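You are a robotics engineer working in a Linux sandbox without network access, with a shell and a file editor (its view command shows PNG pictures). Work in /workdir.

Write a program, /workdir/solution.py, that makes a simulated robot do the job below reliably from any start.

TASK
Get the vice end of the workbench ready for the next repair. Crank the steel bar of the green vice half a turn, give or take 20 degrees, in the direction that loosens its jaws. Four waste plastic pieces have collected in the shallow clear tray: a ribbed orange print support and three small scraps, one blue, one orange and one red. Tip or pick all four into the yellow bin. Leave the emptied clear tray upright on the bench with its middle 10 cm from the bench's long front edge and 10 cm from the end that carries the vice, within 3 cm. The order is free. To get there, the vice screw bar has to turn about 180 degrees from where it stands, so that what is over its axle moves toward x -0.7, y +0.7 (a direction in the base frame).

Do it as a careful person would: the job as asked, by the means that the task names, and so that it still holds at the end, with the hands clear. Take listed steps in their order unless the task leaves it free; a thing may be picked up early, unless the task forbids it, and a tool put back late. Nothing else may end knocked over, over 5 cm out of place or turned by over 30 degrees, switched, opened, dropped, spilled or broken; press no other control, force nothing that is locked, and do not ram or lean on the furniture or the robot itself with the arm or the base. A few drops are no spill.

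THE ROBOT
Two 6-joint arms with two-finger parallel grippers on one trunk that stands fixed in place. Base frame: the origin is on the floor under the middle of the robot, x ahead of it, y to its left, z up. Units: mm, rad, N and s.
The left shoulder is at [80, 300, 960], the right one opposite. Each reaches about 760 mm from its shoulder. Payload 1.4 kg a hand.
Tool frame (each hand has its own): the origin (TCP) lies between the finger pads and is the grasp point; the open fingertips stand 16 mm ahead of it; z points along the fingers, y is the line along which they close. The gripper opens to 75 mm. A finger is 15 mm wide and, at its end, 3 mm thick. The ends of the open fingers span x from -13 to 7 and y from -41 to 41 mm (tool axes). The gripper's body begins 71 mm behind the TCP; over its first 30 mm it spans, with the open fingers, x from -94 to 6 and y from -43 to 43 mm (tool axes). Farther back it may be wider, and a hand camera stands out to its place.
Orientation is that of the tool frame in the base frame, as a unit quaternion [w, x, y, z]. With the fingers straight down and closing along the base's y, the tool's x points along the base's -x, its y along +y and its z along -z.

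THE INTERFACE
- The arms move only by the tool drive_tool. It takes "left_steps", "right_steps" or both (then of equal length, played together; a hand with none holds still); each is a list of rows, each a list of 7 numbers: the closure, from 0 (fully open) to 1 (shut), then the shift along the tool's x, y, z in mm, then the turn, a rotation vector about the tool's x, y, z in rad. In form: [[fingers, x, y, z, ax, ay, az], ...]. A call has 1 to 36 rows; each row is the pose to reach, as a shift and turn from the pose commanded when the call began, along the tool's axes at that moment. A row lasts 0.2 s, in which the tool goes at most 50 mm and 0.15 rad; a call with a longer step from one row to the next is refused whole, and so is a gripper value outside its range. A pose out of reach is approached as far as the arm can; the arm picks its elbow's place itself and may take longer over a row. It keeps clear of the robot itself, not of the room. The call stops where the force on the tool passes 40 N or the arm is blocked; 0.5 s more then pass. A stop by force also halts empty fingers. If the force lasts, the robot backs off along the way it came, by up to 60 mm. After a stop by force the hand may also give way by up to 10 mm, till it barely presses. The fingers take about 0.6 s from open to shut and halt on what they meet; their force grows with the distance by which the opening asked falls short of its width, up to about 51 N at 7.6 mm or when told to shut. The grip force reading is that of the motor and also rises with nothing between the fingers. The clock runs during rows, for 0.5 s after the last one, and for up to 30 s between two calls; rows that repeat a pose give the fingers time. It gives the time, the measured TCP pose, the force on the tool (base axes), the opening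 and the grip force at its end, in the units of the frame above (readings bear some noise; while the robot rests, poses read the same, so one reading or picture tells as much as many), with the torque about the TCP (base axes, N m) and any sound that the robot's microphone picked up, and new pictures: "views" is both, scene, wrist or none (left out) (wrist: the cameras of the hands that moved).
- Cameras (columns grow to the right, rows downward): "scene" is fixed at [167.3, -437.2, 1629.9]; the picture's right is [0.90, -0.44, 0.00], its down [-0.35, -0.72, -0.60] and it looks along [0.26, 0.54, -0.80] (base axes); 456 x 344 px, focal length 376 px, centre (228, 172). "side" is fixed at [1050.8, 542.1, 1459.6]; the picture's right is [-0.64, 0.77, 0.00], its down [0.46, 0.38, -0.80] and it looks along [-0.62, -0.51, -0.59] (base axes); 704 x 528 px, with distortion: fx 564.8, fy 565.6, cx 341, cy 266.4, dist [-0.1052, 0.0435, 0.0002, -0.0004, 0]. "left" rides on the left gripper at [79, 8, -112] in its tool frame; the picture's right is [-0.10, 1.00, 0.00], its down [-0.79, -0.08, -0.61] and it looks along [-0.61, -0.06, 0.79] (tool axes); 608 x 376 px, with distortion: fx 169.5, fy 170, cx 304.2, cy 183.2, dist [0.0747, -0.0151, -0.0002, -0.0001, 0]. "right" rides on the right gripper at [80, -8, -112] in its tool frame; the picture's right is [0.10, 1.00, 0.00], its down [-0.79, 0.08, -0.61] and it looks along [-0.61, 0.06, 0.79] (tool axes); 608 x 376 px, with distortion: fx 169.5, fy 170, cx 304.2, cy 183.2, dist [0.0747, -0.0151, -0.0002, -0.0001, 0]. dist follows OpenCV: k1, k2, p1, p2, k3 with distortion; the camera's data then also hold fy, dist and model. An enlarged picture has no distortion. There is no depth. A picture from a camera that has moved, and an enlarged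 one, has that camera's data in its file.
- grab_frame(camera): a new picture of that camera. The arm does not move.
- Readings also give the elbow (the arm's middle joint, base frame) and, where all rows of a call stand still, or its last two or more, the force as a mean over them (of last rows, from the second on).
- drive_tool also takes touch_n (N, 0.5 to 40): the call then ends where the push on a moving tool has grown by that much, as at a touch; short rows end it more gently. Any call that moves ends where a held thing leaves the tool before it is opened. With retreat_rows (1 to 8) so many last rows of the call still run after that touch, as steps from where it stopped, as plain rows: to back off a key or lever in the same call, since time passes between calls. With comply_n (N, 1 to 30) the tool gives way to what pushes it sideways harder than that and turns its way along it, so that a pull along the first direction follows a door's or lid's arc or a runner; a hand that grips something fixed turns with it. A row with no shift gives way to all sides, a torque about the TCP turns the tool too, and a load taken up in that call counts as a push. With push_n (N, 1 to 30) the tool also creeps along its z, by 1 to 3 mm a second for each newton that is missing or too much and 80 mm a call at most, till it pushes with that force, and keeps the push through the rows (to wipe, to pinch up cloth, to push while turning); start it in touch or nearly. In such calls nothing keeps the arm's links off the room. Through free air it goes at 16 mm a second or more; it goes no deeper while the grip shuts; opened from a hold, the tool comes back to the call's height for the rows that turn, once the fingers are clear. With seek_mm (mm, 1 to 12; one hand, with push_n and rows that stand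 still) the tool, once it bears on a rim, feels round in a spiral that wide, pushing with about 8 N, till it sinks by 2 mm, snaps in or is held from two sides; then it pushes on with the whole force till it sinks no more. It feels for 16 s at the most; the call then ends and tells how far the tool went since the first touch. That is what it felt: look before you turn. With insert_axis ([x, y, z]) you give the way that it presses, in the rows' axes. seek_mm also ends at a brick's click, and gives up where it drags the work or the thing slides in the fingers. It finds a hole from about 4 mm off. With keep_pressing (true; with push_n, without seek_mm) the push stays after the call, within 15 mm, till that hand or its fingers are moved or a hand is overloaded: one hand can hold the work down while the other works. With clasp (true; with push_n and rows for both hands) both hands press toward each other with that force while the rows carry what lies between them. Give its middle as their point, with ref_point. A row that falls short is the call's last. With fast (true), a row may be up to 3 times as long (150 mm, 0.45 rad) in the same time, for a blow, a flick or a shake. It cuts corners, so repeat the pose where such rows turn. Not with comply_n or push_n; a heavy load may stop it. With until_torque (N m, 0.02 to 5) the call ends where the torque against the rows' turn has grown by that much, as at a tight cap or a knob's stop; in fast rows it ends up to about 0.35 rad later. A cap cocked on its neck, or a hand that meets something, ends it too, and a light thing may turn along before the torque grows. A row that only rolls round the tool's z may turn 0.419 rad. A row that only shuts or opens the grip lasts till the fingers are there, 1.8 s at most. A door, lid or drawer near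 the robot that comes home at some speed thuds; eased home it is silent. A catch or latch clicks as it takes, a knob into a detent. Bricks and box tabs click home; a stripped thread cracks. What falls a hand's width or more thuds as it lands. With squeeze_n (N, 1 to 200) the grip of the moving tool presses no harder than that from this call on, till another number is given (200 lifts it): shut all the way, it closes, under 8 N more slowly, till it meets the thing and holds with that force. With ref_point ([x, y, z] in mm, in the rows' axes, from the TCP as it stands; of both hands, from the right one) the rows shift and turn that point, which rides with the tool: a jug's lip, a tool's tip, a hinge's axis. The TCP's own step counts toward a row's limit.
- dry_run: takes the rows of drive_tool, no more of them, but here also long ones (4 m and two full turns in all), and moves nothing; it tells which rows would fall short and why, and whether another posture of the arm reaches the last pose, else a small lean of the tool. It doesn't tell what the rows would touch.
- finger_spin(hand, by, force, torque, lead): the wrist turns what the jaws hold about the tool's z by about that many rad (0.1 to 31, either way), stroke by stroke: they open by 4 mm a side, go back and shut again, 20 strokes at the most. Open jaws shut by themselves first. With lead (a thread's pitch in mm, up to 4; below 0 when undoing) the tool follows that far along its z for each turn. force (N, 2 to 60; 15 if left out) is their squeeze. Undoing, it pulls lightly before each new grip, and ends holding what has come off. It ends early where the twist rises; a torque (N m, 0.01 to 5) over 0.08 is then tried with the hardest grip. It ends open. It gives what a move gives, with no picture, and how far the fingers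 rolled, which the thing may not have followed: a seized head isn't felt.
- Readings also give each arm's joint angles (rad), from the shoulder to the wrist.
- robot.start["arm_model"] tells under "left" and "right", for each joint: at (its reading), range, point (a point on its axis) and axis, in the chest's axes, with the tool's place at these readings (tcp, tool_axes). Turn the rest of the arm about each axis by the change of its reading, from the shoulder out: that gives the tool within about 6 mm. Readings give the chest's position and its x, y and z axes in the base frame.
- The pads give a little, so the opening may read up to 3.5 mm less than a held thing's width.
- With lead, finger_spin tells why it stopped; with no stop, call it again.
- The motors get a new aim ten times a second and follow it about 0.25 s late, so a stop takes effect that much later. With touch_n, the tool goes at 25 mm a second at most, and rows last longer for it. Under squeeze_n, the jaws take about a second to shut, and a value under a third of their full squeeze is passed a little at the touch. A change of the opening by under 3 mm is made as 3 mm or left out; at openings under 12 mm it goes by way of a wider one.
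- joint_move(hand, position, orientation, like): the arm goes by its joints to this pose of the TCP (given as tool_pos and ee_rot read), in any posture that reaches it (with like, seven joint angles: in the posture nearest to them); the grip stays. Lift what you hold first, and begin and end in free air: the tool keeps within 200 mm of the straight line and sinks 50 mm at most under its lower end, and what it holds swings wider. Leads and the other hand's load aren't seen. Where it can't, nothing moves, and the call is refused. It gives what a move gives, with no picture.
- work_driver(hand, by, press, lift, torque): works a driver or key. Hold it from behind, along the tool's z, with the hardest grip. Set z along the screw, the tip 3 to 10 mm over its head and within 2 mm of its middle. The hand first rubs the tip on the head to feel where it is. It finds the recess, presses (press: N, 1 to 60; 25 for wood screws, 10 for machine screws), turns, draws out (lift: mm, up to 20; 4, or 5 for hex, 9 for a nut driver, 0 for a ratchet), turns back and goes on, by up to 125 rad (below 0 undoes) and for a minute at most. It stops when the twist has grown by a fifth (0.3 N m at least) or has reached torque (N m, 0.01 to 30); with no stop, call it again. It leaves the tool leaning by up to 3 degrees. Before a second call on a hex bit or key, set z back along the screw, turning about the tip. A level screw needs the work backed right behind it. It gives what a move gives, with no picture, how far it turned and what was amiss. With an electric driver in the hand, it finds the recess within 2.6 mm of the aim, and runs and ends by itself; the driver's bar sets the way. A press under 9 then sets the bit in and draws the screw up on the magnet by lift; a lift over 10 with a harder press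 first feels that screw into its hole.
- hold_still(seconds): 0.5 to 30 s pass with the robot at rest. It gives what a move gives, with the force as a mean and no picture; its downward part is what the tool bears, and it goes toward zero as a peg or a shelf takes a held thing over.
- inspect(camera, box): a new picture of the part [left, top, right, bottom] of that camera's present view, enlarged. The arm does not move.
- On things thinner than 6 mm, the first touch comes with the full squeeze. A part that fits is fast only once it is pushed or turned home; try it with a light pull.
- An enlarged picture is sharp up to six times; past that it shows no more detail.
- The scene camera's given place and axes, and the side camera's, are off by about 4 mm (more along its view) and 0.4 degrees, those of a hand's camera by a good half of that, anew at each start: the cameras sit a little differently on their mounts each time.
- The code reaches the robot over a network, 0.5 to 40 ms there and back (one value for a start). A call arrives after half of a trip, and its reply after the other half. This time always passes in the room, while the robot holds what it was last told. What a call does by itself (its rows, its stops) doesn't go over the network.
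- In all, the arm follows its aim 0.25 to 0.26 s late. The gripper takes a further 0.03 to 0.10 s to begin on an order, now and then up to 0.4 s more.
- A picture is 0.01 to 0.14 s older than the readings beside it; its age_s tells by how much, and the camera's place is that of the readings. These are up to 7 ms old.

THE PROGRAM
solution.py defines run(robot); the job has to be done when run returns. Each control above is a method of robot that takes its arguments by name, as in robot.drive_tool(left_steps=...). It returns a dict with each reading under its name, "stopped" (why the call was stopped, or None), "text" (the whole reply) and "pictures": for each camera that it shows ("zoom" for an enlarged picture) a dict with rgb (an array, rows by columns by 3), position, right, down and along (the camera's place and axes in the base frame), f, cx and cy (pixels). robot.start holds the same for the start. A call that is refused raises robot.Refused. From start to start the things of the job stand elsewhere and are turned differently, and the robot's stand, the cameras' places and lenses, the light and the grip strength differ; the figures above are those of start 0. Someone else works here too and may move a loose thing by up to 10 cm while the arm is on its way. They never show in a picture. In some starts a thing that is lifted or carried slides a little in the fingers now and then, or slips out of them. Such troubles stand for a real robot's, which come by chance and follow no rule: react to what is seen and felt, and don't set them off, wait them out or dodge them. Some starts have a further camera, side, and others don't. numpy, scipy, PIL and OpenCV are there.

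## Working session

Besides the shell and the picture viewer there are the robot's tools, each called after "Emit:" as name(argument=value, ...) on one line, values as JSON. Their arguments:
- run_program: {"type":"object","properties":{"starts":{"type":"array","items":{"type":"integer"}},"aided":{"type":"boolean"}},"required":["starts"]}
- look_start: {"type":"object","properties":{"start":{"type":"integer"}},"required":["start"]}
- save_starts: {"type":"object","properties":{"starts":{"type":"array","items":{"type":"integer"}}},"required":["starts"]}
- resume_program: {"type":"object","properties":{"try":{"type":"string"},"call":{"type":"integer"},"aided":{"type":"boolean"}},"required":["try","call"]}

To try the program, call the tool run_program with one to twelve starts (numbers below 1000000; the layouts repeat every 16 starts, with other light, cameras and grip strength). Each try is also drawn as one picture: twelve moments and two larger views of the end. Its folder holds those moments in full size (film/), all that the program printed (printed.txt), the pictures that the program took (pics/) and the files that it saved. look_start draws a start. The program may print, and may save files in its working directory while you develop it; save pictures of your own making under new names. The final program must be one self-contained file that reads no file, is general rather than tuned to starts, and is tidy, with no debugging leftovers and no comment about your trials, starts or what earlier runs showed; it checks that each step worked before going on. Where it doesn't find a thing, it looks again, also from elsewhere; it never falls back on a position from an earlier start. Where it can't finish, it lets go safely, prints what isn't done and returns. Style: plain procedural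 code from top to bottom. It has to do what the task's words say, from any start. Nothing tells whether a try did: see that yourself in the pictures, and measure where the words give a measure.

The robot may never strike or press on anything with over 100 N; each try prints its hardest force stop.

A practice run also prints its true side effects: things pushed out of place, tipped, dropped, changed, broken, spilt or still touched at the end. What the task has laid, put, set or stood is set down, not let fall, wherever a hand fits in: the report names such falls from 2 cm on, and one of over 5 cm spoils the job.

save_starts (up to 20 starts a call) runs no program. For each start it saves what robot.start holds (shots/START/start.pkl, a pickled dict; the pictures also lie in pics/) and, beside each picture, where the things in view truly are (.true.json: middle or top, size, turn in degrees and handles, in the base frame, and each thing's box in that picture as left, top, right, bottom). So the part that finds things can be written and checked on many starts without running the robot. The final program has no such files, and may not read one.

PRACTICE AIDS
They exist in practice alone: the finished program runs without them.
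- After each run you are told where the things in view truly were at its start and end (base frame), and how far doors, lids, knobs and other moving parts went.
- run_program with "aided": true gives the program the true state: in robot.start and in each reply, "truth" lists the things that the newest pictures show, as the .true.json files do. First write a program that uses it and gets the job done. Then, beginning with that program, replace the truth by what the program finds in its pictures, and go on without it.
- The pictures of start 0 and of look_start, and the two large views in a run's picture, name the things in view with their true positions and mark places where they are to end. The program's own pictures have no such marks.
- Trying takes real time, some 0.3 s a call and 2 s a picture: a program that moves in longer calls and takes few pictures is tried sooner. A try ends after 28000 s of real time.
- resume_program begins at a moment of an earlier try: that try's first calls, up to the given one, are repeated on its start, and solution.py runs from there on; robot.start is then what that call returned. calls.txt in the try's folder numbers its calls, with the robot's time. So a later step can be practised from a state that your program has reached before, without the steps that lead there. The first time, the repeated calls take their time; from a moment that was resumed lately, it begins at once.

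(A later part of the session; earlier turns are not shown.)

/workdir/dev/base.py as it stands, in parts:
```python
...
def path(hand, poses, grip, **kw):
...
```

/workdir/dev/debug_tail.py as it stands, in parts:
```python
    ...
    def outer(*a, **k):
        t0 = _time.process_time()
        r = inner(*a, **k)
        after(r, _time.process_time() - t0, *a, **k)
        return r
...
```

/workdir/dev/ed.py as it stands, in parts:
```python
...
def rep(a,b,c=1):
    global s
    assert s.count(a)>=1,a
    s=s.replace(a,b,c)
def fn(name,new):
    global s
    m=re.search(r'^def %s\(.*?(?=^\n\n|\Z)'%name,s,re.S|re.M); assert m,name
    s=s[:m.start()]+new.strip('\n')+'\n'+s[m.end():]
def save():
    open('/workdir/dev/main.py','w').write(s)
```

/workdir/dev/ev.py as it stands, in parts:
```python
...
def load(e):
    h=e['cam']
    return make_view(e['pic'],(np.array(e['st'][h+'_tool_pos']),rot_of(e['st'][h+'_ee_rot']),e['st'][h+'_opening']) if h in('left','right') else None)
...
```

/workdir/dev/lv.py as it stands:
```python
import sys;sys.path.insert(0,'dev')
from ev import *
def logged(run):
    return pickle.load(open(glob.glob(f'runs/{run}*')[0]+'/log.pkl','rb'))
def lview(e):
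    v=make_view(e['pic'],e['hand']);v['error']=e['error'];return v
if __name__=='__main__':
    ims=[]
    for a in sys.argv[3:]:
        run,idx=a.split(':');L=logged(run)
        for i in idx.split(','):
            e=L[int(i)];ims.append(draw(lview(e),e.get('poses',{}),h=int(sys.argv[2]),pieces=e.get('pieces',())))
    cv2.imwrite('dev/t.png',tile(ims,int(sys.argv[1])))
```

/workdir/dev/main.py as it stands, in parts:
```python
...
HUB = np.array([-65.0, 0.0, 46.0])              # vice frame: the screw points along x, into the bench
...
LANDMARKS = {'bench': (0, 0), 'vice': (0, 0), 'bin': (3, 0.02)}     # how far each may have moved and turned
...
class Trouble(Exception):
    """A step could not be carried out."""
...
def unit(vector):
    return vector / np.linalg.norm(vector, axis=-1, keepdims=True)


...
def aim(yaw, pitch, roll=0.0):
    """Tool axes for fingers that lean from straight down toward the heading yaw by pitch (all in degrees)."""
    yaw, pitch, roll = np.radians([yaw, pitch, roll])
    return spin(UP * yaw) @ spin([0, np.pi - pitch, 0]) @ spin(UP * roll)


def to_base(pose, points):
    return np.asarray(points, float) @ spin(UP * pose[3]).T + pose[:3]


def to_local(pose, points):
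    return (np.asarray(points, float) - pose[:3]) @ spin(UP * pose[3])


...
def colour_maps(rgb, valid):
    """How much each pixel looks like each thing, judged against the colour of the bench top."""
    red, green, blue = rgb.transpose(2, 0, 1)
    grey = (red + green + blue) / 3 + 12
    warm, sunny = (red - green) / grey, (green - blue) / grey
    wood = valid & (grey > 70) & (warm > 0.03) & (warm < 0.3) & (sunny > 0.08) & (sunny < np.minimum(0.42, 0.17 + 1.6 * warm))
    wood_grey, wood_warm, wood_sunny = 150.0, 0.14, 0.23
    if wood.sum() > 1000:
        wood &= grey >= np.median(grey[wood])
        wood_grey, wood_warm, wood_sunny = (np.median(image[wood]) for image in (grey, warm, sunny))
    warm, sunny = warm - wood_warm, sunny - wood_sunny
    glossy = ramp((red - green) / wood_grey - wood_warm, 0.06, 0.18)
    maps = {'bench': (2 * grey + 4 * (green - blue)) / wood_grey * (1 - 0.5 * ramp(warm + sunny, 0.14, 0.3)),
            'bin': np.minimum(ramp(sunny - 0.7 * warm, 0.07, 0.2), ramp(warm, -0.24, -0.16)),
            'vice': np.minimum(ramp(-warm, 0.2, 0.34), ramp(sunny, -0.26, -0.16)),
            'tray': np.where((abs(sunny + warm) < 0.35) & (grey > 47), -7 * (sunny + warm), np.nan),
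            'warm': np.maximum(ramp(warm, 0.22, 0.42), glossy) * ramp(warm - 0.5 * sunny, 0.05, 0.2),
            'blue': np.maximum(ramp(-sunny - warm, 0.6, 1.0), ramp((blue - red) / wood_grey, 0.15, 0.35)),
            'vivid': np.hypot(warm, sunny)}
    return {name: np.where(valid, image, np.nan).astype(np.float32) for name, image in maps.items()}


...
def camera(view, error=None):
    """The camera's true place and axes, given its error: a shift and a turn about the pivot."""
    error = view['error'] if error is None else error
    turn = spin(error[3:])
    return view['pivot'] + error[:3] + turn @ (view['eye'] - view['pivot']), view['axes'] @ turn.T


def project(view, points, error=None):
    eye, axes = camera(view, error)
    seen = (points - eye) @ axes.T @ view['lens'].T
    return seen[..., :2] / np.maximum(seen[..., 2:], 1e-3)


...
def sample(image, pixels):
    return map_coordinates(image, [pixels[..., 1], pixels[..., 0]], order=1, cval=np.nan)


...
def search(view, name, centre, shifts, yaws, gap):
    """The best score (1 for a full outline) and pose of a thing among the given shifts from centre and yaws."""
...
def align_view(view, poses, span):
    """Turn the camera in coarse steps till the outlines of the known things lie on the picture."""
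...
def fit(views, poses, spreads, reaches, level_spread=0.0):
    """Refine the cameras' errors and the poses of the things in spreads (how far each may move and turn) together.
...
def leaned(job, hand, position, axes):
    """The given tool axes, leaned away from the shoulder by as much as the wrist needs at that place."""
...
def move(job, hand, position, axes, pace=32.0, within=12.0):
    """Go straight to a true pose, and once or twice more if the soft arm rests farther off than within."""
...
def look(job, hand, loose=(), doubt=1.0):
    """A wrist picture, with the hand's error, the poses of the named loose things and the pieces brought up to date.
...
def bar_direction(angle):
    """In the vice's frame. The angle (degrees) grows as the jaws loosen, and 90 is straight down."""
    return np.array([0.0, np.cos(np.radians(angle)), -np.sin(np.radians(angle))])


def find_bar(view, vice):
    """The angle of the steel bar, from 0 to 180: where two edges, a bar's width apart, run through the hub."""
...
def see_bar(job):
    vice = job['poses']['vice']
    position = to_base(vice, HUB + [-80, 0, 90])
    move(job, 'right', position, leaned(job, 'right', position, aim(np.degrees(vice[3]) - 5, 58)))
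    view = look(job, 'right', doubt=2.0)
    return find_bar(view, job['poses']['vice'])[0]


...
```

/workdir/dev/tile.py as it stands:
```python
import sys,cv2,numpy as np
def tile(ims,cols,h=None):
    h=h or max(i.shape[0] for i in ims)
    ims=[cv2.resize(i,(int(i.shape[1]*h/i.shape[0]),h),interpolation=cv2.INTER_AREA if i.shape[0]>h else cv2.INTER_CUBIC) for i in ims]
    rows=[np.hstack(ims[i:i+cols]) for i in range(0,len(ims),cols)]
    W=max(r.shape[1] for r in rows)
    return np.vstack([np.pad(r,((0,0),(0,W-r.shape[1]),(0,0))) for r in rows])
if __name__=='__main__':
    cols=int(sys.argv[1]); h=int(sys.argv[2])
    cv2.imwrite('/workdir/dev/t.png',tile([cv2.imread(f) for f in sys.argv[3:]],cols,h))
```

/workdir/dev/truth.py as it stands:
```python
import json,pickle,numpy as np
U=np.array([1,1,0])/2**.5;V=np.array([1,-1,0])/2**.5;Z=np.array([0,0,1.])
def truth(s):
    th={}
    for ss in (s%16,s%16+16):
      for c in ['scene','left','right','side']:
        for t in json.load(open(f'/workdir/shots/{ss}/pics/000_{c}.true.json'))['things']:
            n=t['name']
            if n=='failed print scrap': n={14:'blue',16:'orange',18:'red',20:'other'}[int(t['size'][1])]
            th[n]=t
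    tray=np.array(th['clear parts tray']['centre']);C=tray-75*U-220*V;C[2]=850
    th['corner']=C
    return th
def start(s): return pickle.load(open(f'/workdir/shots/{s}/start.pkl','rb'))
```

View /workdir/dev/t.png

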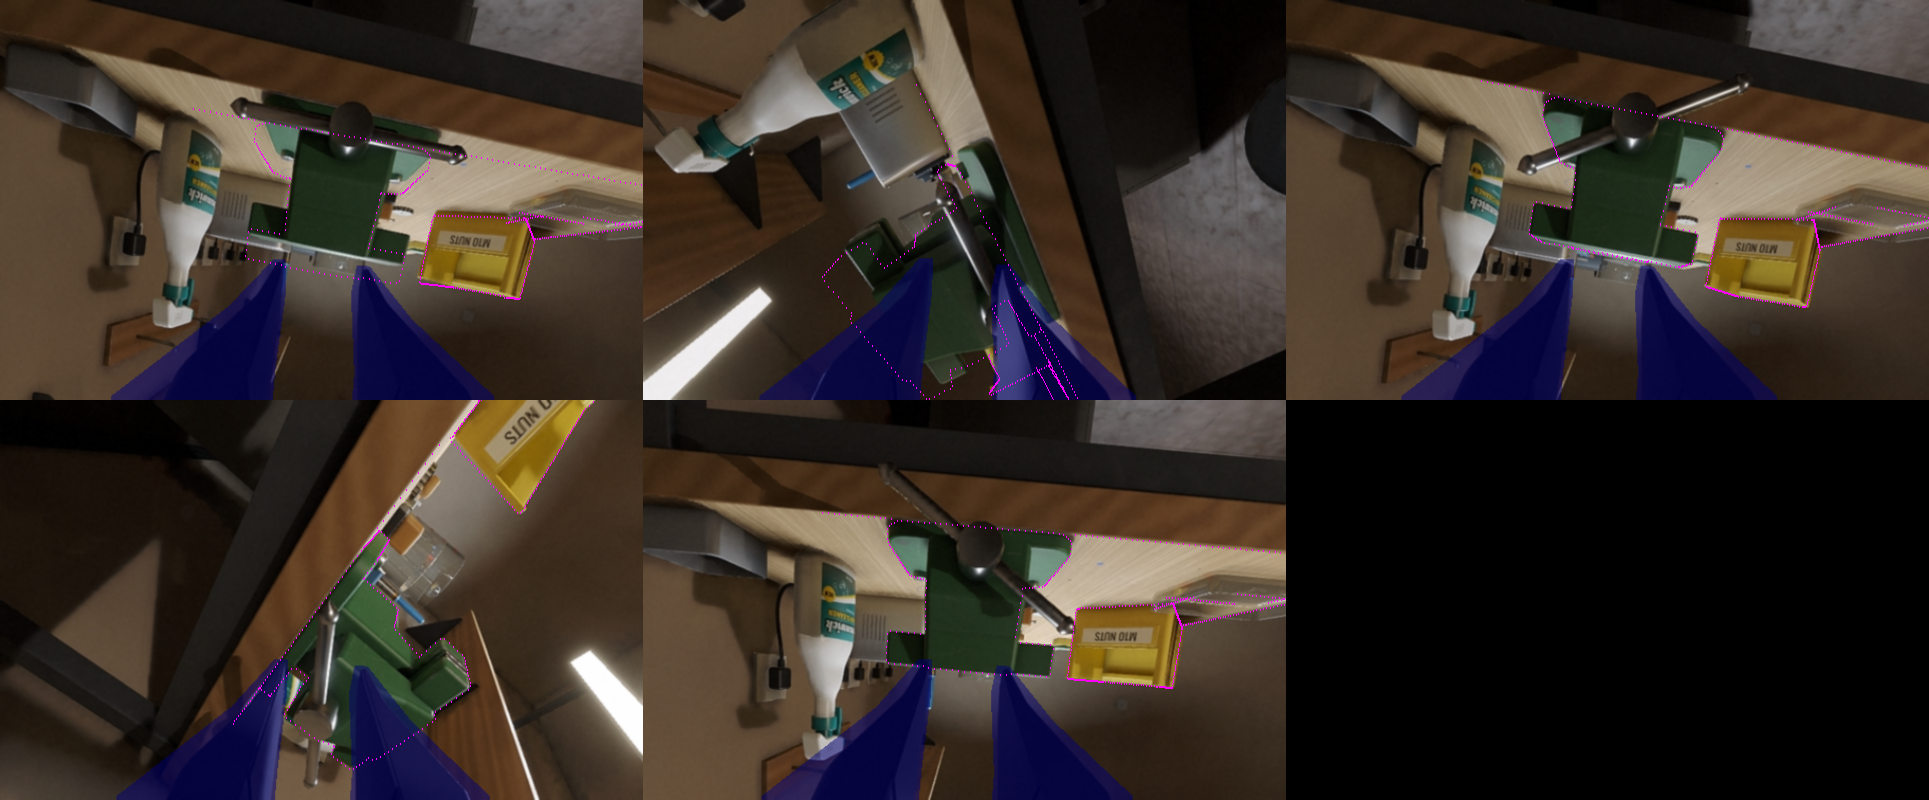

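```bash
cd /workdir && for d in runs/0{09,10,11,12,13,14,15,16,17}_*; do [ -f $d/notes.txt ] && echo -n "$(basename $d) " && grep -B1 -m1 "find_bar" $d/notes.txt | tr '\n' ' ' | sed -e 's/bin \[.*s find_bar/ /' -e 's/np.float32//' | cut -c1-170; echo; done | grep -v '^$'; cat dev/ev.py
```

```text
009_start48 LOOK 24 right [-10.1  -3.7   4.7  -1.   -2.3   1.1] {} {'bench': 0.99, 'vice': 0.79, 'bin': 0.94}   -> (0.0, (0.35658762)) 0.1s 
009_start49 LOOK 20 right [ 0.4 -9.1  5.  -0.4 -0.3 -2.1] {} {'bench': 0.94, 'vice': 0.78, 'bin': 0.81}   -> (0.0, (0.32187042)) 0.1s 
009_start50 LOOK 27 right [ 5.2  0.   4.2 -2.8 -0.8  1.9] {} {'bench': 0.96, 'vice': 0.73, 'bin': 0.97}   -> (0.0, (0.36389998)) 0.1s 
009_start51 LOOK 22 right [ 2.4 -9.7  3.1 -4.2 -2.8  1.1] {} {'bench': 0.64, 'vice': 0.77, 'bin': 0.86}   -> (0.0, (0.3319163)) 0.1s 
009_start52 LOOK 39 right [-0.9  3.2  0.6 -2.5 -3.8  2.1] {} {'bench': 0.65, 'vice': 0.74, 'bin': 0.87}   -> (0.0, (0.3603974)) 0.1s 
009_start53 LOOK 20 right [-4.2 -5.7 15.5 -4.1 -6.8  2.4] {} {'bench': 0.87, 'vice': 0.77, 'bin': 0.85}   -> (0.0, (0.3372562)) 0.1s 
009_start54 LOOK 27 right [-4.2  0.8 -1.6  5.1  4.2 -1.2] {} {'bench': 0.77, 'vice': 0.61, 'bin': 0.71}   -> (0.0, (0.32106328)) 0.1s 
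009_start55 LOOK 22 right [ -1.    4.2 -11.2   2.8   6.5  -2.3] {} {'bench': 0.84, 'vice': 0.63, 'bin': 0.83}   -> (0.0, (0.35274273)) 0.1s 
010_start56 LOOK 26 right [-2.1  7.9 -8.8  1.2  3.  -1.6] {} {'bench': 0.86, 'vice': 0.67, 'bin': 0.69}   -> (1.0, (0.32375148)) 0.1s 
010_start57 LOOK 24 right [-0.7 -0.4  1.  -3.1 -1.9  1.5] {} {'bench': 0.88, 'vice': 0.84, 'bin': 0.79}   -> (0.0, (0.35731885)) 0.1s 
010_start58 LOOK 31 right [ -7.  -10.4   4.2  -0.8  -1.8  -0.9] {} {'bench': 0.95, 'vice': 0.83, 'bin': 0.94}   -> (0.0, (0.3569664)) 0.1s 
010_start59 LOOK 24 right [  5.1  -0.1 -11.1  -0.2   2.7   1.1] {} {'bench': 1.0, 'vice': 0.7, 'bin': 0.87}   -> (0.0, (0.33340576)) 0.1s 
010_start60 LOOK 25 right [-2.4 -9.9  1.6  1.5  1.5 -1.3] {} {'bench': 0.85, 'vice': 0.76, 'bin': 0.59}   -> (175.0, (0.34143817)) 0.1s 
010_start61 LOOK 24 right [-3.2 -3.   5.   1.1  2.8 -1. ] {} {'bench': 0.99, 'vice': 0.76, 'bin': 0.9}   -> (0.0, (0.3565898)) 0.1s 
010_start62 LOOK 24 right [-3.6 -4.9 12.9 -0.5 -0.7 -2.3] {} {'bench': 0.94, 'vice': 0.79, 'bin': 0.75}   -> (0.0, (0.34444436)) 0.1s 
010_start63 LOOK 26 right [-0.8 -3.   6.1 -1.4 -1.8 -1. ] {} {'bench': 0.88, 'vice': 0.77, 'bin': 0.95}   -> (0.0, (0.34776396)) 0.1s 
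013_start64 LOOK 30 right [-2.4  0.2  7.5 -1.  -2.2  0.6] {} {'bench': 1.0, 'vice': 0.74, 'bin': 0.89}   -> (0.0, (0.32629928)) 0.2s 
013_start65 LOOK 24 right [ 0.8 -9.9  7.  -0.6 -0.6 -1.9] {} {'bench': 0.94, 'vice': 0.75, 'bin': 0.8}   -> (0.0, (0.32603887)) 0.2s 
013_start66 LOOK 38 right [ 3.5  9.3 -4.  -3.  -0.9  1.2] {} {'bench': 1.0, 'vice': 0.72, 'bin': 0.83}   -> (0.0, (0.3368139)) 0.2s 
013_start67 LOOK 30 right [-0.3 -1.2  3.7 -4.  -3.4  1. ] {} {'bench': 0.84, 'vice': 0.76, 'bin': 0.84}   -> (0.0, (0.3580053)) 0.2s 
013_start68 LOOK 24 right [12.1  0.8  3.9 -2.7 -3.8  2.1] {} {'bench': 0.87, 'vice': 0.79, 'bin': 0.87}   -> (0.0, (0.38150284)) 0.2s 
013_start69 LOOK 52 right [-9.2 -2.7 13.7 -4.  -7.2  2.4] {} {'bench': 0.89, 'vice': 0.83, 'bin': 0.83}   -> (179.0, (0.33096302)) 0.2s 
013_start70 LOOK 24 right [-4.1 -1.3  3.1  4.7  4.6 -0.8] {} {'bench': 0.89, 'vice': 0.74, 'bin': 0.89}   -> (0.0, (0.3347104)) 0.2s 
013_start71 LOOK 24 right [  6.    6.5 -12.9   2.8   6.6  -2. ] {} {'bench': 0.82, 'vice': 0.68, 'bin': 0.84}   -> (0.0, (0.36064032)) 0.2s 
015_start72 LOOK 35 right [ 7.3  6.5 -1.3  1.9  2.6 -1.3] {} {'bench': 0.82, 'vice': 0.8, 'bin': 0.64}   -> (0.0, (0.33839637)) 0.2s 
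015_start73 LOOK 25 right [-2.8 -3.5 -0.1 -3.  -1.3  1.8] {} {'bench': 0.9, 'vice': 0.71, 'bin': 0.74}   -> (0.0, (0.31952563)) 0.2s 
015_start74 LOOK 34 right [-1.8 -1.9  4.8 -1.1 -1.5 -0.3] {} {'bench': 1.0, 'vice': 0.77, 'bin': 0.95}   -> (175.0, (0.35246217)) 0.2s 
015_start75 LOOK 25 right [ 0.2 -4.  -9.8 -0.4  2.   1.2] {} {'bench': 0.97, 'vice': 0.76, 'bin': 0.88}   -> (179.0, (0.332262)) 0.2s 
016_start76 LOOK 50 right [ 9.1 -2.4 -2.4  1.4  1.4 -1.2] {} {'bench': 0.8, 'vice': 0.73, 'bin': 0.69}   -> (0.0, (0.35091043)) 0.1s 
016_start77 LOOK 40 right [ 5.6 -0.4  1.2  0.8  2.7 -0.9] {} {'bench': 1.0, 'vice': 0.74, 'bin': 0.91}   -> (0.0, (0.35046268)) 0.1s 
016_start78 LOOK 40 right [-8.5 -8.4 -1.9 -0.7 -0.3 -2.9] {} {'bench': 0.94, 'vice': 0.64, 'bin': 0.75}   -> (0.0, (0.33294496)) 0.2s 
016_start79 LOOK 40 right [ 1.8 -3.5  6.9 -1.5 -1.9 -1.2] {} {'bench': 0.88, 'vice': 0.76, 'bin': 0.9}   -> (0.0, (0.35261562)) 0.2s 
017_start80 LOOK 19 right [-4.  -7.3  5.7 -0.9 -2.2 -0.1] {} {'bench': 1.0, 'vice': 0.79, 'bin': 0.95}   -> (0.0, (0.33950156)) 0.1s 
017_start81 LOOK 30 right [-3.4  3.   7.9 -0.5 -0.2 -1.5] {} {'bench': 0.97, 'vice': 0.8, 'bin': 0.82}   -> (0.0, (0.32711074)) 0.1s 
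017_start82 LOOK 28 right [ 2.4  0.9 -0.7 -2.9 -1.   1.4] {} {'bench': 1.0, 'vice': 0.66, 'bin': 0.84}   -> (0.0, (0.35225007)) 0.1s 
017_start83 LOOK 28 right [15.8 -7.2  4.9 -4.1 -3.4  1.8] {} {'bench': 0.92, 'vice': 0.74, 'bin': 0.92}   -> (0.0, (0.3388044)) 0.1s 
017_start84 LOOK 28 right [-6.7 -3.6  7.1 -2.7 -3.8  1.8] {} {'bench': 0.89, 'vice': 0.79, 'bin': 0.86}   -> (0.0, (0.35837933)) 0.1s 
017_start85 LOOK 28 right [-6.4 -3.4 -4.1 -1.5 -6.1  1.8] {} {'bench': 0.42, 'vice': 0.2, 'bin': 0.71}   -> (146.0, (0.14744188)) 0.1s 
017_start86 LOOK 28 right [ -1.2   3.5 -10.7   4.6   4.2  -1.5] {} {'bench': 0.88, 'vice': 0.7, 'bin': 0.82}   -> (0.0, (0.3457541)) 0.1s 
017_start87 LOOK 28 right [  2.    7.6 -10.9   2.6   6.5  -1.8] {} {'bench': 0.88, 'vice': 0.61, 'bin': 0.85}   -> (0.0, (0.3444231)) 0.1s 
import sys,glob,time;sys.path.insert(0,'dev')
from truth import *
from main import *
import main
from tile import tile
np.set_printoptions(precision=1,suppress=True,linewidth=200)
def rot_of(q): return Rotation.from_quat([q[1], q[2], q[3], q[0]]).as_matrix()
def true_poses(s):
    th=truth(s);b=th['parts bin'];t=th['clear parts tray']
    return {'bench':np.r_[th['corner'],np.pi/4],'vice':np.r_[th['corner']+420*V,np.pi/4],'bin':np.r_[b['centre'][:2],850,np.radians(b['yaw'])],'tray':np.r_[t['centre'][:2],850,np.radians(135)]}
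def load(e):
    h=e['cam']
    return make_view(e['pic'],(np.array(e['st'][h+'_tool_pos']),rot_of(e['st'][h+'_ee_rot']),e['st'][h+'_opening']) if h in('left','right') else None)
def draw(v,poses,names=None,h=376,pieces=()):
    im=np.ascontiguousarray(v['rgb'][...,::-1]).astype(np.uint8);bad=np.isnan(v['bench']);im[bad]=im[bad]//2+np.uint8([60,0,0]);k=h/im.shape[0];im=cv2.resize(im,None,fx=k,fy=k)
    for n in names or poses:
        for q in (project(v,to_base(poses[n],seen_outline(v,n,poses)[0]))+.5)*k:
            if abs(q).max()<2000:cv2.rectangle(im,q.astype(int),q.astype(int)+[0,1],(255,0,255))
    for p in pieces:
        a,b=p['size']/2;cv2.polylines(im,[((project(v,to_base(p['pose'],[[a,b,0],[-a,b,0],[-a,-b,0],[a,-b,0]]))+.5)*k).astype(np.int32)],True,(0,255,0))
    return im
def diff(p,q,per=2*np.pi):
    d=p-q;d[3]=np.degrees((d[3]+per/2)%per-per/2);return d
def deg(e):return e*[1,1,1,57.3,57.3,57.3]
```

```bash
cd /workdir && python dev/lv.py 2 500 010_start60:25 015_start74:34 && grep -n "find_bar\|crank_stroke" runs/010_start60/notes.txt runs/015_start74/notes.txt runs/017_start86/notes.txt; grep -i "vice\|screw" runs/010_start60/*.txt runs/015_start74/*.txt | grep -v notes | head; nproc
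```

```text
runs/010_start60/notes.txt:156:find_bar -> (175.0, np.float32(0.34143817)) 0.1s
runs/010_start60/notes.txt:170:crank_stroke -> 182.0 0.1s
runs/010_start60/notes.txt:174:find_bar -> (175.0, np.float32(0.34974954)) 0.1s
runs/015_start74/notes.txt:221:find_bar -> (175.0, np.float32(0.35246217)) 0.2s
runs/015_start74/notes.txt:243:crank_stroke -> 183.0 0.2s
runs/015_start74/notes.txt:247:find_bar -> (176.0, np.float32(0.33995664)) 0.2s
runs/017_start86/notes.txt:157:find_bar -> (0.0, np.float32(0.3457541)) 0.1s
runs/017_start86/notes.txt:180:crank_stroke -> 183.0 0.2s
runs/017_start86/notes.txt:184:find_bar -> (172.0, np.float32(0.32105199)) 0.1s
runs/017_start86/notes.txt:198:crank_stroke -> 11.0 0.1s
runs/017_start86/notes.txt:202:find_bar -> (0.0, np.float32(0.328576)) 0.2s
2
```

View /workdir/dev/t.png

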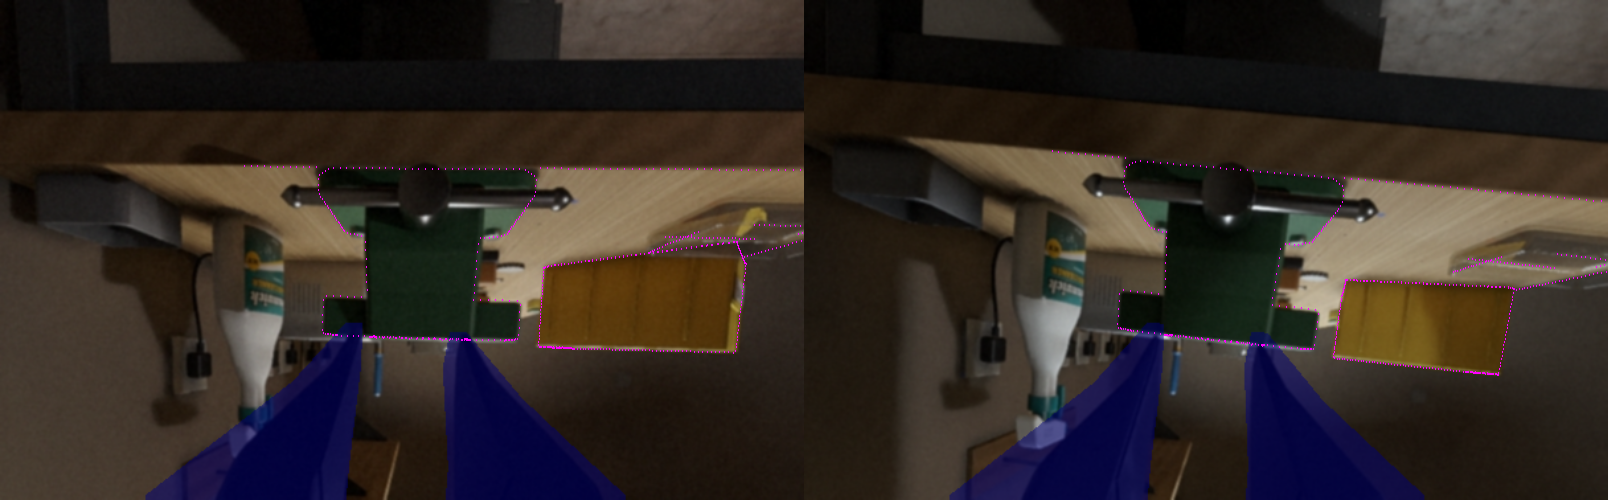

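```bash
cd /workdir && cat > dev/t_bar0.py <<'E'
import sys;sys.path.insert(0,'dev')
from lv import *
def curve(view, vice):
    eye = to_local(vice, camera(view)[0])
    lengths = np.concatenate([np.arange(-76, -20, 3), np.arange(22, 78, 3)])[:, None, None]
    offsets = np.arange(-12, 12.1, 1.0)[:, None]
    scores = [];offs=[]
    for angle in range(180):
        across = unit(np.cross(bar_direction(angle), HUB - eye))
        pixels = project(view, to_base(vice, HUB + lengths * bar_direction(angle) + offsets * across))
        colours = np.stack([sample(np.log(channel + 15), pixels) for channel in view['rgb'].transpose(2, 0, 1)], -1)
        edges = np.minimum(np.nan_to_num(np.linalg.norm(colours[:, 2:] - colours[:, :-2], axis=2)), 0.4)
        m=np.minimum(edges[:, :-11], edges[:, 11:]).mean(0)
        scores.append(m.max());offs.append(m.argmax())
    return np.array(scores),np.array(offs)
for run,i in (('010_start60',25),('015_start74',34),('017_start86',28),('017_start80',19)):
    e=logged(run)[i];v=lview(e)
    s,o=curve(v,e['poses']['vice'])
    print(run,[(a,round(float(s[a]),2),int(o[a])) for a in range(-9,8)])
    if run=='010_start60':
        im=np.ascontiguousarray(e['pic']['rgb'][...,::-1]);print(im.shape)
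        vice=e['poses']['vice']
        for a,c in((0,(0,255,0)),(175,(0,0,255))):
            for q in project(v,to_base(vice,HUB+np.arange(-80,81,8)[:,None]*bar_direction(a))): cv2.circle(im,np.round(q).astype(int),0,c,-1)
        h=project(v,to_base(vice,HUB)).astype(int)
        cv2.imwrite('dev/t.png',cv2.resize(im[h[1]-50:h[1]+50,h[0]-160:h[0]+160],None,fx=4,fy=4))
E
python dev/t_bar0.py
```

```text
010_start60 [(-9, 0.19, 4), (-8, 0.21, 3), (-7, 0.22, 2), (-6, 0.27, 0), (-5, 0.34, 0), (-4, 0.27, 0), (-3, 0.21, 3), (-2, 0.23, 3), (-1, 0.3, 5), (0, 0.34, 6), (1, 0.27, 7), (2, 0.24, 8), (3, 0.22, 11), (4, 0.29, 10), (5, 0.33, 11), (6, 0.28, 11), (7, 0.22, 11)]
(378, 608, 3)
015_start74 [(-9, 0.17, 1), (-8, 0.21, 2), (-7, 0.22, 2), (-6, 0.29, 0), (-5, 0.35, 0), (-4, 0.27, 0), (-3, 0.22, 3), (-2, 0.23, 3), (-1, 0.31, 5), (0, 0.33, 6), (1, 0.27, 6), (2, 0.23, 8), (3, 0.19, 11), (4, 0.27, 10), (5, 0.31, 11), (6, 0.24, 10), (7, 0.2, 11)]
017_start86 [(-9, 0.18, 2), (-8, 0.18, 2), (-7, 0.18, 2), (-6, 0.21, 0), (-5, 0.24, 0), (-4, 0.22, 0), (-3, 0.22, 8), (-2, 0.21, 4), (-1, 0.28, 6), (0, 0.35, 6), (1, 0.3, 6), (2, 0.29, 7), (3, 0.26, 8), (4, 0.22, 10), (5, 0.25, 11), (6, 0.18, 10), (7, 0.18, 11)]
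017_start80 [(-9, 0.17, 1), (-8, 0.21, 0), (-7, 0.23, 0), (-6, 0.29, 0), (-5, 0.33, 0), (-4, 0.26, 0), (-3, 0.22, 3), (-2, 0.22, 3), (-1, 0.34, 5), (0, 0.34, 6), (1, 0.29, 7), (2, 0.24, 8), (3, 0.2, 10), (4, 0.27, 11), (5, 0.33, 11), (6, 0.25, 11), (7, 0.2, 11)]
```

View /workdir/dev/t.png

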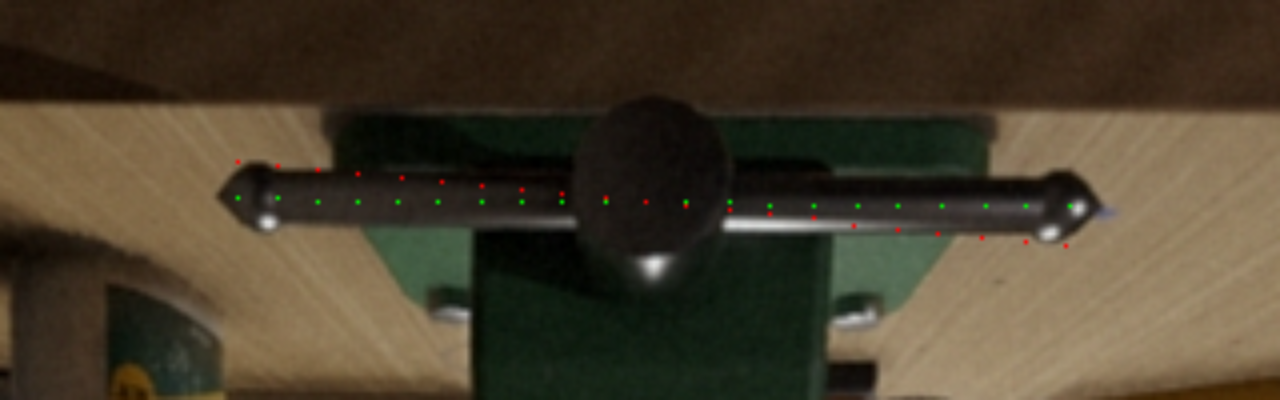

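```bash
cd /workdir && cat > dev/t_bar1.py <<'E'
import sys;sys.path.insert(0,'dev')
from lv import *
ims=[]
for run,i in (('010_start60',25),('017_start85',30)):
  e=logged(run)[i];view=lview(e);vice=e['poses']['vice']
  eye = to_local(vice, camera(view)[0])
  lengths = np.concatenate([np.arange(-76, -20, 3), np.arange(22, 78, 3)])[:, None, None]
  offsets = np.arange(-12, 12.1, 1.0)[:, None]
  for angle in (0,175,5) if i==25 else (30,25,35):
        across = unit(np.cross(bar_direction(angle), HUB - eye))
        pixels = project(view, to_base(vice, HUB + lengths * bar_direction(angle) + offsets * across))
        colours = np.stack([sample(np.log(channel + 15), pixels) for channel in view['rgb'].transpose(2, 0, 1)], -1)
        edges = np.minimum(np.nan_to_num(np.linalg.norm(colours[:, 2:] - colours[:, :-2], axis=2)), 0.4)
        a=np.clip(np.exp(colours)-15,0,255)[:,1:-1,::-1].transpose(1,0,2).astype(np.uint8)
        b=np.repeat((edges.T*600).astype(np.uint8)[...,None],3,2)
        ims.append(cv2.resize(np.vstack([a,b]),None,fx=8,fy=8,interpolation=0))
cv2.imwrite('dev/t.png',tile(ims,3))
E
python dev/t_bar1.py
```

```text
(no output)
```

View /workdir/dev/t.png

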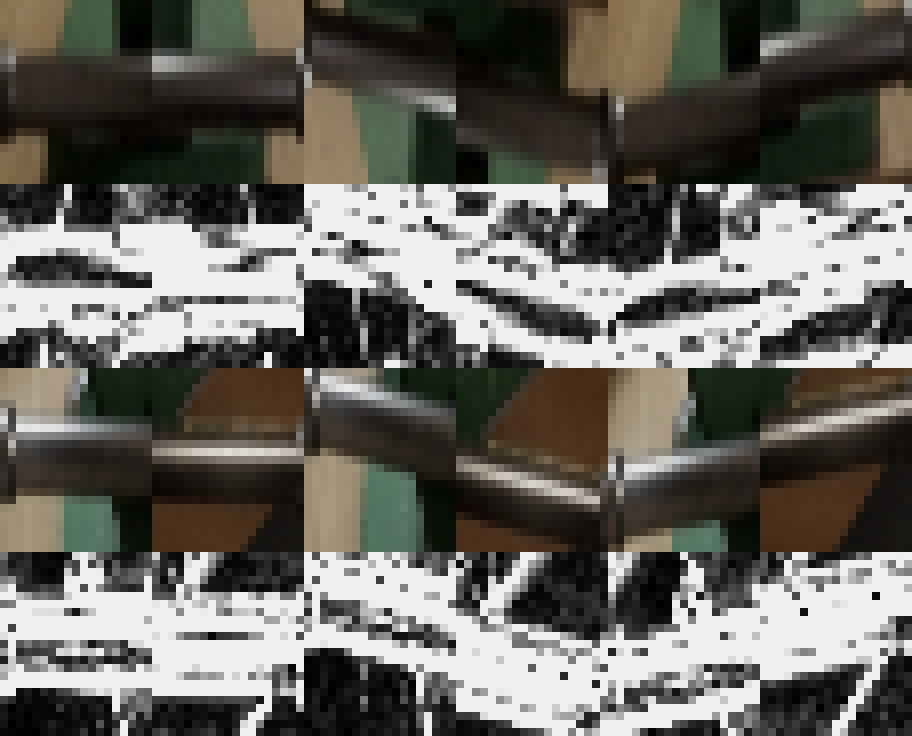

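```bash
cd /workdir && cat > dev/t_bar2.py <<'E'
import sys,re,os;sys.path.insert(0,'dev')
from lv import *
def cases():
    out=[]
    for d in sorted(glob.glob('runs/0*_start*')):
        if int(os.path.basename(d)[:3])<9 or not os.path.exists(d+'/log.pkl'): continue
        lines=open(d+'/notes.txt').read().split('\n');L=None;k=0
        for a,b in zip(lines,lines[1:]):
            if b.startswith('find_bar') and a.startswith('LOOK'):
                L=L or pickle.load(open(d+'/log.pkl','rb'))
                out.append((os.path.basename(d),k,float(re.search(r'\(([\d.]+)',b).group(1)),L[int(a.split()[1])]));k+=1
    return out
if __name__=='__main__':
    C=cases();S=[]
    for run,k,old,e in C:
        view=lview(e);vice=e['poses']['vice']
        eye = to_local(vice, camera(view)[0])
        lengths = np.concatenate([np.arange(-70, -18, 3), np.arange(19, 71, 3)])[:, None, None]
        offsets = np.arange(-12, 12.1, 1.0)[:, None]
        logs=np.log(view['rgb']+15).transpose(2,0,1)
        strips=[]
        for angle in range(180):
            across = unit(np.cross(bar_direction(angle), HUB - eye))
            pixels = project(view, to_base(vice, HUB + lengths * bar_direction(angle) + offsets * across))
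            strips.append(np.stack([sample(c, pixels) for c in logs], -1))
        S.append((run,k,old,np.array(strips,np.float32)))
    pickle.dump(S,open('dev/strips.pkl','wb'));pickle.dump(C,open('dev/barcases.pkl','wb'));print(len(S))
E
python dev/t_bar2.py
cat > dev/t_bar3.py <<'E'
import pickle,numpy as np
S=pickle.load(open('dev/strips.pkl','rb'))
def old(s,cap=.4,w=11):
    e=np.minimum(np.nan_to_num(np.linalg.norm(s[:,:,2:]-s[:,:,:-2],axis=3)),cap)
    return np.minimum(e[...,:-w],e[...,w:]).mean(1).max(1)
def chroma(s,w=9):
    c=s-s.mean(-1,keepdims=True)
    e=np.minimum(np.nan_to_num(np.linalg.norm(c[:,:,2:]-c[:,:,:-2],axis=3)),.3)
    return np.minimum(e[...,:-w],e[...,w:]).mean(1).max(1)
def even(s,w=9,lam=1.,cap=1.):
    e=np.minimum(np.nan_to_num(np.linalg.norm(s[:,:,2:]-s[:,:,:-2],axis=3)),cap)
    sc=np.minimum(e[...,:-w],e[...,w:]).mean(1)
    h=s.reshape(180,2,-1,25,3)
    v=np.nan_to_num(np.linalg.norm(h-np.median(h,2,keepdims=True),axis=4),nan=1).mean((1,2))[:,1:-1]
    inner=np.lib.stride_tricks.sliding_window_view(v,w+1,axis=1)[...,2:-2].mean(-1)
    return (sc-lam*inner).max(1)
for name,f in dict(old=old,c1w9=lambda s:old(s,1.,9),c1w10=lambda s:old(s,1.,10),c8w9=lambda s:old(s,.7,9),chroma=chroma,even=even,even10=lambda s:even(s,10),even2=lambda s:even(s,9,2.),even_c=lambda s:even(s,9,1.,.6)).items():
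    R=[]
    for run,k,o,s in S:
        sc=f(s);a=sc.argmax();d=abs((np.arange(180)-a+90)%180-90)
        R.append((run,k,o,a,sc[a],sc[d>=4].max(),sc[d>=15].max()))
    first=[r for r in R if r[1]==0 and r[0]!='017_start85'];good=[r for r in R if (r[0],r[1])!=('017_start85',0)]
    bad=[r for r in R if (r[0],r[1])==('017_start85',0)][0]
    print(name,'first err',sorted(set(int((r[3]+90)%180-90) for r in first)),'min score %.2f'%min(r[4] for r in good),'margin4 %.2f'%min(r[4]-r[5] for r in good),'max far %.2f'%max(r[6] for r in good),'bad %d %.2f'%(bad[3],bad[4]),[ (int(r[2]),int(r[3])) for r in good if abs((r[2]-r[3]+90)%180-90)>2])
E
python dev/t_bar3.py
```

```text
84
old first err [-5, -1, 0, 1] min score 0.28 margin4 0.00 max far 0.19 bad 146 0.16 [(175, 0)]
c1w9 first err [-7, -6, -5, 0, 1, 2] min score 0.44 margin4 0.00 max far 0.43 bad 160 0.21 [(0, 173), (0, 175), (0, 176), (0, 175), (179, 174), (179, 174), (0, 173), (0, 175), (178, 174), (0, 175), (179, 174), (0, 175), (179, 175), (179, 174), (179, 174), (179, 175), (0, 174), (175, 0), (0, 173), (0, 175), (1, 176), (0, 175), (0, 175), (0, 173), (1, 176)]
c1w10 first err [-5, 0, 1] min score 0.46 margin4 0.00 max far 0.29 bad 160 0.22 [(0, 175), (179, 174), (178, 174), (0, 175), (179, 174), (179, 174), (179, 175), (0, 175)]
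c8w9 first err [-7, -6, -5, -1, 0, 1, 3] min score 0.39 margin4 0.00 max far 0.35 bad 161 0.21 [(0, 175), (179, 174), (179, 174), (0, 175), (0, 175), (179, 174), (179, 174), (179, 174), (0, 174), (175, 0), (0, 175), (0, 3), (0, 175), (0, 175), (0, 173)]
chroma first err [-1, 0, 5, 6, 7, 9, 10] min score 0.08 margin4 0.00 max far 0.09 bad 23 0.04 [(0, 6), (0, 6), (0, 6), (179, 5), (0, 6), (0, 6), (0, 6), (0, 6), (0, 6), (179, 5), (0, 9), (1, 6), (175, 6), (0, 6), (0, 6), (179, 5), (0, 6), (0, 6), (0, 6), (179, 5), (0, 6), (179, 5), (0, 5), (179, 5), (0, 6), (179, 4), (0, 6), (179, 5), (0, 6), (0, 6), (1, 7), (0, 7), (1, 7), (175, 6), (0, 6), (0, 6), (1, 7), (0, 10), (0, 5), (0, 6), (0, 6), (1, 5), (0, 6), (1, 7), (0, 6), (0, 6), (0, 6), (1, 7), (0, 6)]
even first err [0, 1] min score 0.20 margin4 0.15 max far -0.13 bad 116 -0.15 [(175, 0), (175, 0)]
even10 first err [-1, 0] min score 0.27 margin4 0.18 max far -0.14 bad 110 -0.15 [(175, 0), (175, 0)]
even2 first err [0, 1] min score -0.01 margin4 0.20 max far -0.34 bad 116 -0.34 [(175, 0), (175, 0)]
even_c first err [0, 1] min score 0.14 margin4 0.15 max far -0.13 bad 116 -0.15 [(175, 0), (175, 0)]
```

```bash
cd /workdir/dev && cat ed.py && python - <<'E'
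import ed
ed.fn('find_bar','''def find_bar(view, vice):
    """The angle of the steel bar, from 0 to 180, and a score: an even strip with sharp edges runs through the hub."""
    eye = to_local(vice, camera(view)[0])
    lengths = np.outer([-1, 1], np.arange(19, 71, 3))[..., None, None]
    offsets = np.arange(-12, 13)[:, None]
    channels = np.log(view['rgb'] + 15).transpose(2, 0, 1)
    scores = []
    for angle in range(180):
        across = unit(np.cross(bar_direction(angle), HUB - eye))
        pixels = project(view, to_base(vice, HUB + lengths * bar_direction(angle) + offsets * across))
        strip = np.stack([sample(channel, pixels) for channel in channels], -1)
        edges = np.minimum(np.nan_to_num(np.linalg.norm(strip[:, :, 2:] - strip[:, :, :-2], axis=3)), 1)
        sharp = np.minimum(edges[..., :-10], edges[..., 10:]).mean((0, 1))
        uneven = np.nan_to_num(np.linalg.norm(strip - np.median(strip, 1, keepdims=True), axis=3), nan=1).mean((0, 1))
        scores.append((sharp - np.convolve(uneven[3:-3], np.ones(7) / 7, 'valid')).max())
    return float(np.argmax(scores)), max(scores)
''')
ed.save()
E
cd /workdir; cat > dev/t_first.py <<'E'
import sys;sys.path.insert(0,'dev')
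from lv import *
C=[c for c in pickle.load(open('dev/barcases.pkl','rb')) if c[1]==0]
def old(view,poses,doubt=2.0):
    view['spread'] = doubt * np.repeat([4.0, 0.02], 3)
    spreads = dict(LANDMARKS)
    expected, fits = view['error'], []
    for span in (0.0, 0.05 * doubt) if doubt >= 1 else (0.0,):
        view['error'] = expected
        align_view(view, {name: poses[name] for name in spreads}, span)
        shares = fit([view], poses, spreads, (14, 8, 4) if doubt >= 1 else (6,))[1]
        fits.append((sum(shares.values()) - 0.15 * len(fits), view['error']))
    view['error'] = max(fits, key=lambda result: result[0])[1]
    view['spread'] = 0.5 * view['spread']
    return fit([view], poses, spreads, (8, 4, 3))[1]
def multi(view,poses,doubt=2.0,step=15):
    view['spread'] = doubt * np.repeat([4.0, 0.02], 3)
    spreads = dict(LANDMARKS)
    expected, fits = view['error'], []
    right,down,along=view['axes']
    for span,shift in [(0.0,0*down)]+[(0.05*doubt,s*step) for s in (0*down,down,-down,right,-right)]:
        view['error'] = expected+np.append(shift,np.zeros(3))
        align_view(view, {name: poses[name] for name in spreads}, span)
        shares = fit([view], poses, spreads, (14, 8, 4) if doubt >= 1 else (6,))[1]
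        fits.append((sum(shares.values()) - 0.15 * (span>0), view['error']))
    view['error'] = max(fits, key=lambda result: result[0])[1]
    view['spread'] = 0.5 * view['spread']
    return fit([view], poses, spreads, (8, 4, 3))[1]
rng=np.random.default_rng(0)
for name,f in (('old',old),('multi',multi)):
    rng=np.random.default_rng(0);res=[];t0=time.time()
    for run,k,o,e in C:
        view=lview(e)
        for n in range(3):
            view['error']=np.zeros(6) if n==0 else rng.normal(size=6)*np.repeat([6,.025],3)
            sh=f(view,e['poses']);a,s=find_bar(view,e['poses']['vice'])
            res.append((run,n,a,s,sh['vice']))
    bad=[r for r in res if r[3]<.1 or abs((r[2]+90)%180-90)>2]
    print(name,len(bad),'of',len(res),'%.2fs'%((time.time()-t0)/len(res)),[(r[0][-2:],r[1],int(r[2]),round(float(r[3]),2),round(r[4],2)) for r in bad])
E
python dev/t_first.py
```

```text
import re
s=open('/workdir/dev/main.py').read()
def rep(a,b,c=1):
    global s
    assert s.count(a)>=1,a
    s=s.replace(a,b,c)
def fn(name,new):
    global s
    m=re.search(r'^def %s\(.*?(?=^\n\n|\Z)'%name,s,re.S|re.M); assert m,name
    s=s[:m.start()]+new.strip('\n')+'\n'+s[m.end():]
def save():
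    open('/workdir/dev/main.py','w').write(s)
old 1 of 120 0.29s [('85', 0, 110, -0.15, np.float64(0.2))]
multi 0 of 120 0.80s []
```

```bash
cd /workdir/dev && python - <<'E'
import ed
ed.fn('see_bar','''def see_bar(job):
    """The bar's angle, looked at from further places if the first does not show it clearly."""
    vice = job['poses']['vice']
    for offset, pitch in BAR_LOOKOUTS:
        position = to_base(vice, HUB + offset)
        move(job, 'right', position, leaned(job, 'right', position, aim(np.degrees(vice[3]) - 5, pitch)))
        angle, score = find_bar(look(job, 'right', doubt=2.0), vice)
        if score > 0.05:
            return angle
    raise Trouble('the vice bar was not seen')
''')
ed.rep("\n\n\nclass Trouble","\nBAR_LOOKOUTS = (([-80, 0, 90], 58), ([-100, -20, 70], 66), ([-80, 20, 110], 52), ([-90, 0, 50], 72))\n\n\nclass Trouble")
ed.save()
E
cd /workdir; grep -n "plan_release\|LOOK\|put_in_bin" runs/017_start80/notes.txt | cut -c1-210 | head -30; cat dev/t_rel.py; cat dev/t_plan.py
```

```text
6:LOOK 3 left [ 1.4  9.  -5.6  3.9  3.5 -3.2] {'tray': 0.93} {'bench': 1.0, 'vice': 0.92, 'bin': 0.89, 'tray': 0.9} bin [643.4 298.8 849.  309.7] tray [484.3  40.2 849.  134.6] 0.2s
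13:LOOK 4 left [ 3.1 10.4 -6.6  4.2  3.3 -3.1] {'tray': 1.0} {'bench': 0.47, 'vice': 0.53, 'bin': 0.0, 'tray': 0.45} bin [643.4 298.8 849.  309.7] tray [476.   40.3 849.  135. ] 0.1s
24:LOOK 5 left [ 0.9  7.5 -7.4  1.4  4.1 -3.4] {'bin': 0.79} {'bench': 0.9, 'vice': 0.0, 'bin': 0.58} bin [647.7 300.9 849.  312.9] tray [476.   40.3 849.  135. ] 0.8s
26:plan_release [662.3 314.5 969. ] pitch 48 y [0.6 0.5 0.6] () 0.4s
32:put_in_bin -> True 1.3s
35:LOOK 8 left [ 1.8  9.1 -6.6  4.3  3.1 -2.9] {'tray': 0.9} {'bench': 1.0, 'vice': 0.91, 'bin': 0.74, 'tray': 0.93} bin [647.7 300.9 849.  312.9] tray [490.4  43.3 849.  135.8] 0.2s
41:LOOK 9 left [-0.3  8.3 -6.   3.9  3.4 -3.3] {'tray': 0.98} {'bench': 0.65, 'vice': 0.7, 'bin': 0.0, 'tray': 0.73} bin [647.7 300.9 849.  312.9] tray [496.4  36.4 849.  136. ] 0.1s
53:LOOK 10 left [-0.5  5.2 -6.8  1.7  4.2 -3.4] {'bin': 0.78} {'bench': 0.82, 'vice': 0.0, 'bin': 0.55} bin [645.7 298.4 849.  313.3] tray [496.4  36.4 849.  136. ] 1.0s
55:plan_release [618.4 239.8 969. ] pitch 36 y [-0.4  0.9 -0.3] () 0.4s
61:put_in_bin -> True 1.5s
64:LOOK 13 left [-0.5  8.  -7.1  4.2  2.7 -2.8] {'tray': 0.97} {'bench': 1.0, 'vice': 0.83, 'bin': 0.87, 'tray': 0.95} bin [645.7 298.4 849.  313.3] tray [491.4  44.2 849.  136.4] 0.2s
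70:LOOK 14 left [-1.7  7.4 -5.   4.   2.9 -3.1] {'tray': 0.98} {'bench': 0.81, 'vice': 0.96, 'bin': 0.49, 'tray': 0.75} bin [645.7 298.4 849.  313.3] tray [490.2  45.7 849.  138.7] 0.1s
82:LOOK 15 left [-1.3  3.6 -5.3  2.   3.7 -3.3] {'bin': 0.76} {'bench': 0.88, 'vice': 0.0, 'bin': 0.52} bin [646.9 298.5 849.  313.4] tray [490.2  45.7 849.  138.7] 1.0s
94:LOOK 17 left [-0.3  3.3 -6.4  2.2  3.8 -2.9] {'bin': 0.74} {'bench': 1.0, 'vice': 0.0, 'bin': 0.54} bin [647.4 298.8 849.  313. ] tray [490.2  45.7 849.  138.7] 1.0s
97:LOOK 18 left [-0.5  6.8 -7.   4.3  2.7 -2.8] {'tray': 0.98} {'bench': 1.0, 'vice': 0.89, 'bin': 0.82, 'tray': 0.88} bin [647.4 298.8 849.  313. ] tray [495.7  42.9 849.  137.1] 0.2s
103:LOOK 19 right [-4.  -7.3  5.7 -0.9 -2.2 -0.1] {} {'bench': 1.0, 'vice': 0.79, 'bin': 0.95} bin [647.4 298.8 849.  313. ] tray [495.7  42.9 849.  137.1] 0.3s
107:LOOK 20 right [-7.2 -5.9  3.2 -1.  -2.2  0.7] {} {'bench': 0.42, 'vice': 0.63, 'bin': 0.94} bin [647.4 298.8 849.  313. ] tray [495.7  42.9 849.  137.1] 0.1s
129:LOOK 21 right [-5.6 -5.5  6.3 -1.  -2.4  0.1] {} {'bench': 1.0, 'vice': 0.83, 'bin': 0.89} bin [647.4 298.8 849.  313. ] tray [495.7  42.9 849.  137.1] 0.3s
import sys;sys.path.insert(0,'dev')
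from ev import *
import main
class R:pass
sym=solid([block(-75, 75, -117, -102, 0, 127), block(-75, 75, 102, 117, 0, 127),
                   block(-75, -67, -118, 117, 0, 127), block(67, 75, -118, 117, 0, 127)])
asym=main.BIN_WALLS
pit=lambda a:int(round(np.degrees(np.arccos(-a[2,2]))))
for s in range(16):
    r=R();r.start=start(s);tp=true_poses(s);th=truth(s)
    job={'robot':r,'reply':r.start,'poses':tp,'error':dict.fromkeys(('left','right'),(0,np.zeros(6)))}
    out=[]
    for w in (asym,sym):
        main.BIN_WALLS=w
        p,a=plan_release(job); out+= [to_local(tp['bin'],p),pit(a)]
    print(s,np.round(tp['bin'][:2]),int(np.degrees(tp['bin'][3])),*out)
import sys;sys.path.insert(0,'dev')
from ev import *
class R:pass
for s in range(16):
    r=R();r.start=start(s);tp=true_poses(s);th=truth(s)
    job={'robot':r,'reply':r.start,'poses':tp,'error':dict.fromkeys(('left','right'),(0,np.zeros(6)))}
    job['pieces']=[{'colour':n,'pose':np.r_[th[n]['centre'][:2],854,np.radians(135)],'size':np.array(th[n]['size'][:2]),'place':'tray'} for n in('blue','red','orange','snapped print support')]
    t0=time.time();p,a=plan_release(job);t1=time.time()
    pit=lambda a:int(round(np.degrees(np.arccos(-a[2,2]))))
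    pk=[plan_pick(job,q) for q in job['pieces']];t2=time.time()
    g=plan_tray_goal(job);w=tray_way(job,g);tg=plan_tray_grip(job,w);t3=time.time()
    print(s,to_local(tp['bin'],p),pit(a),'%.1fs'%(t1-t0),[(pit(x[1]),int(x[2])) for x in pk],'%.1fs'%(t2-t1),to_local(tp['bench'],g[:3]),int(np.degrees(g[3])),'%.0f'%clearance(job,tray_points(g),('bin',)),to_local(tp['tray'],tg[0]),pit(tg[1]),'%.1fs'%(t3-t2),
      [a for a in range(-20,201,20) if not reachable(job,'right',*crank_pose(job,a))],[a for a in range(-20,201,20) if not reachable(job,'right',*crank_pose(job,a,55))])
```

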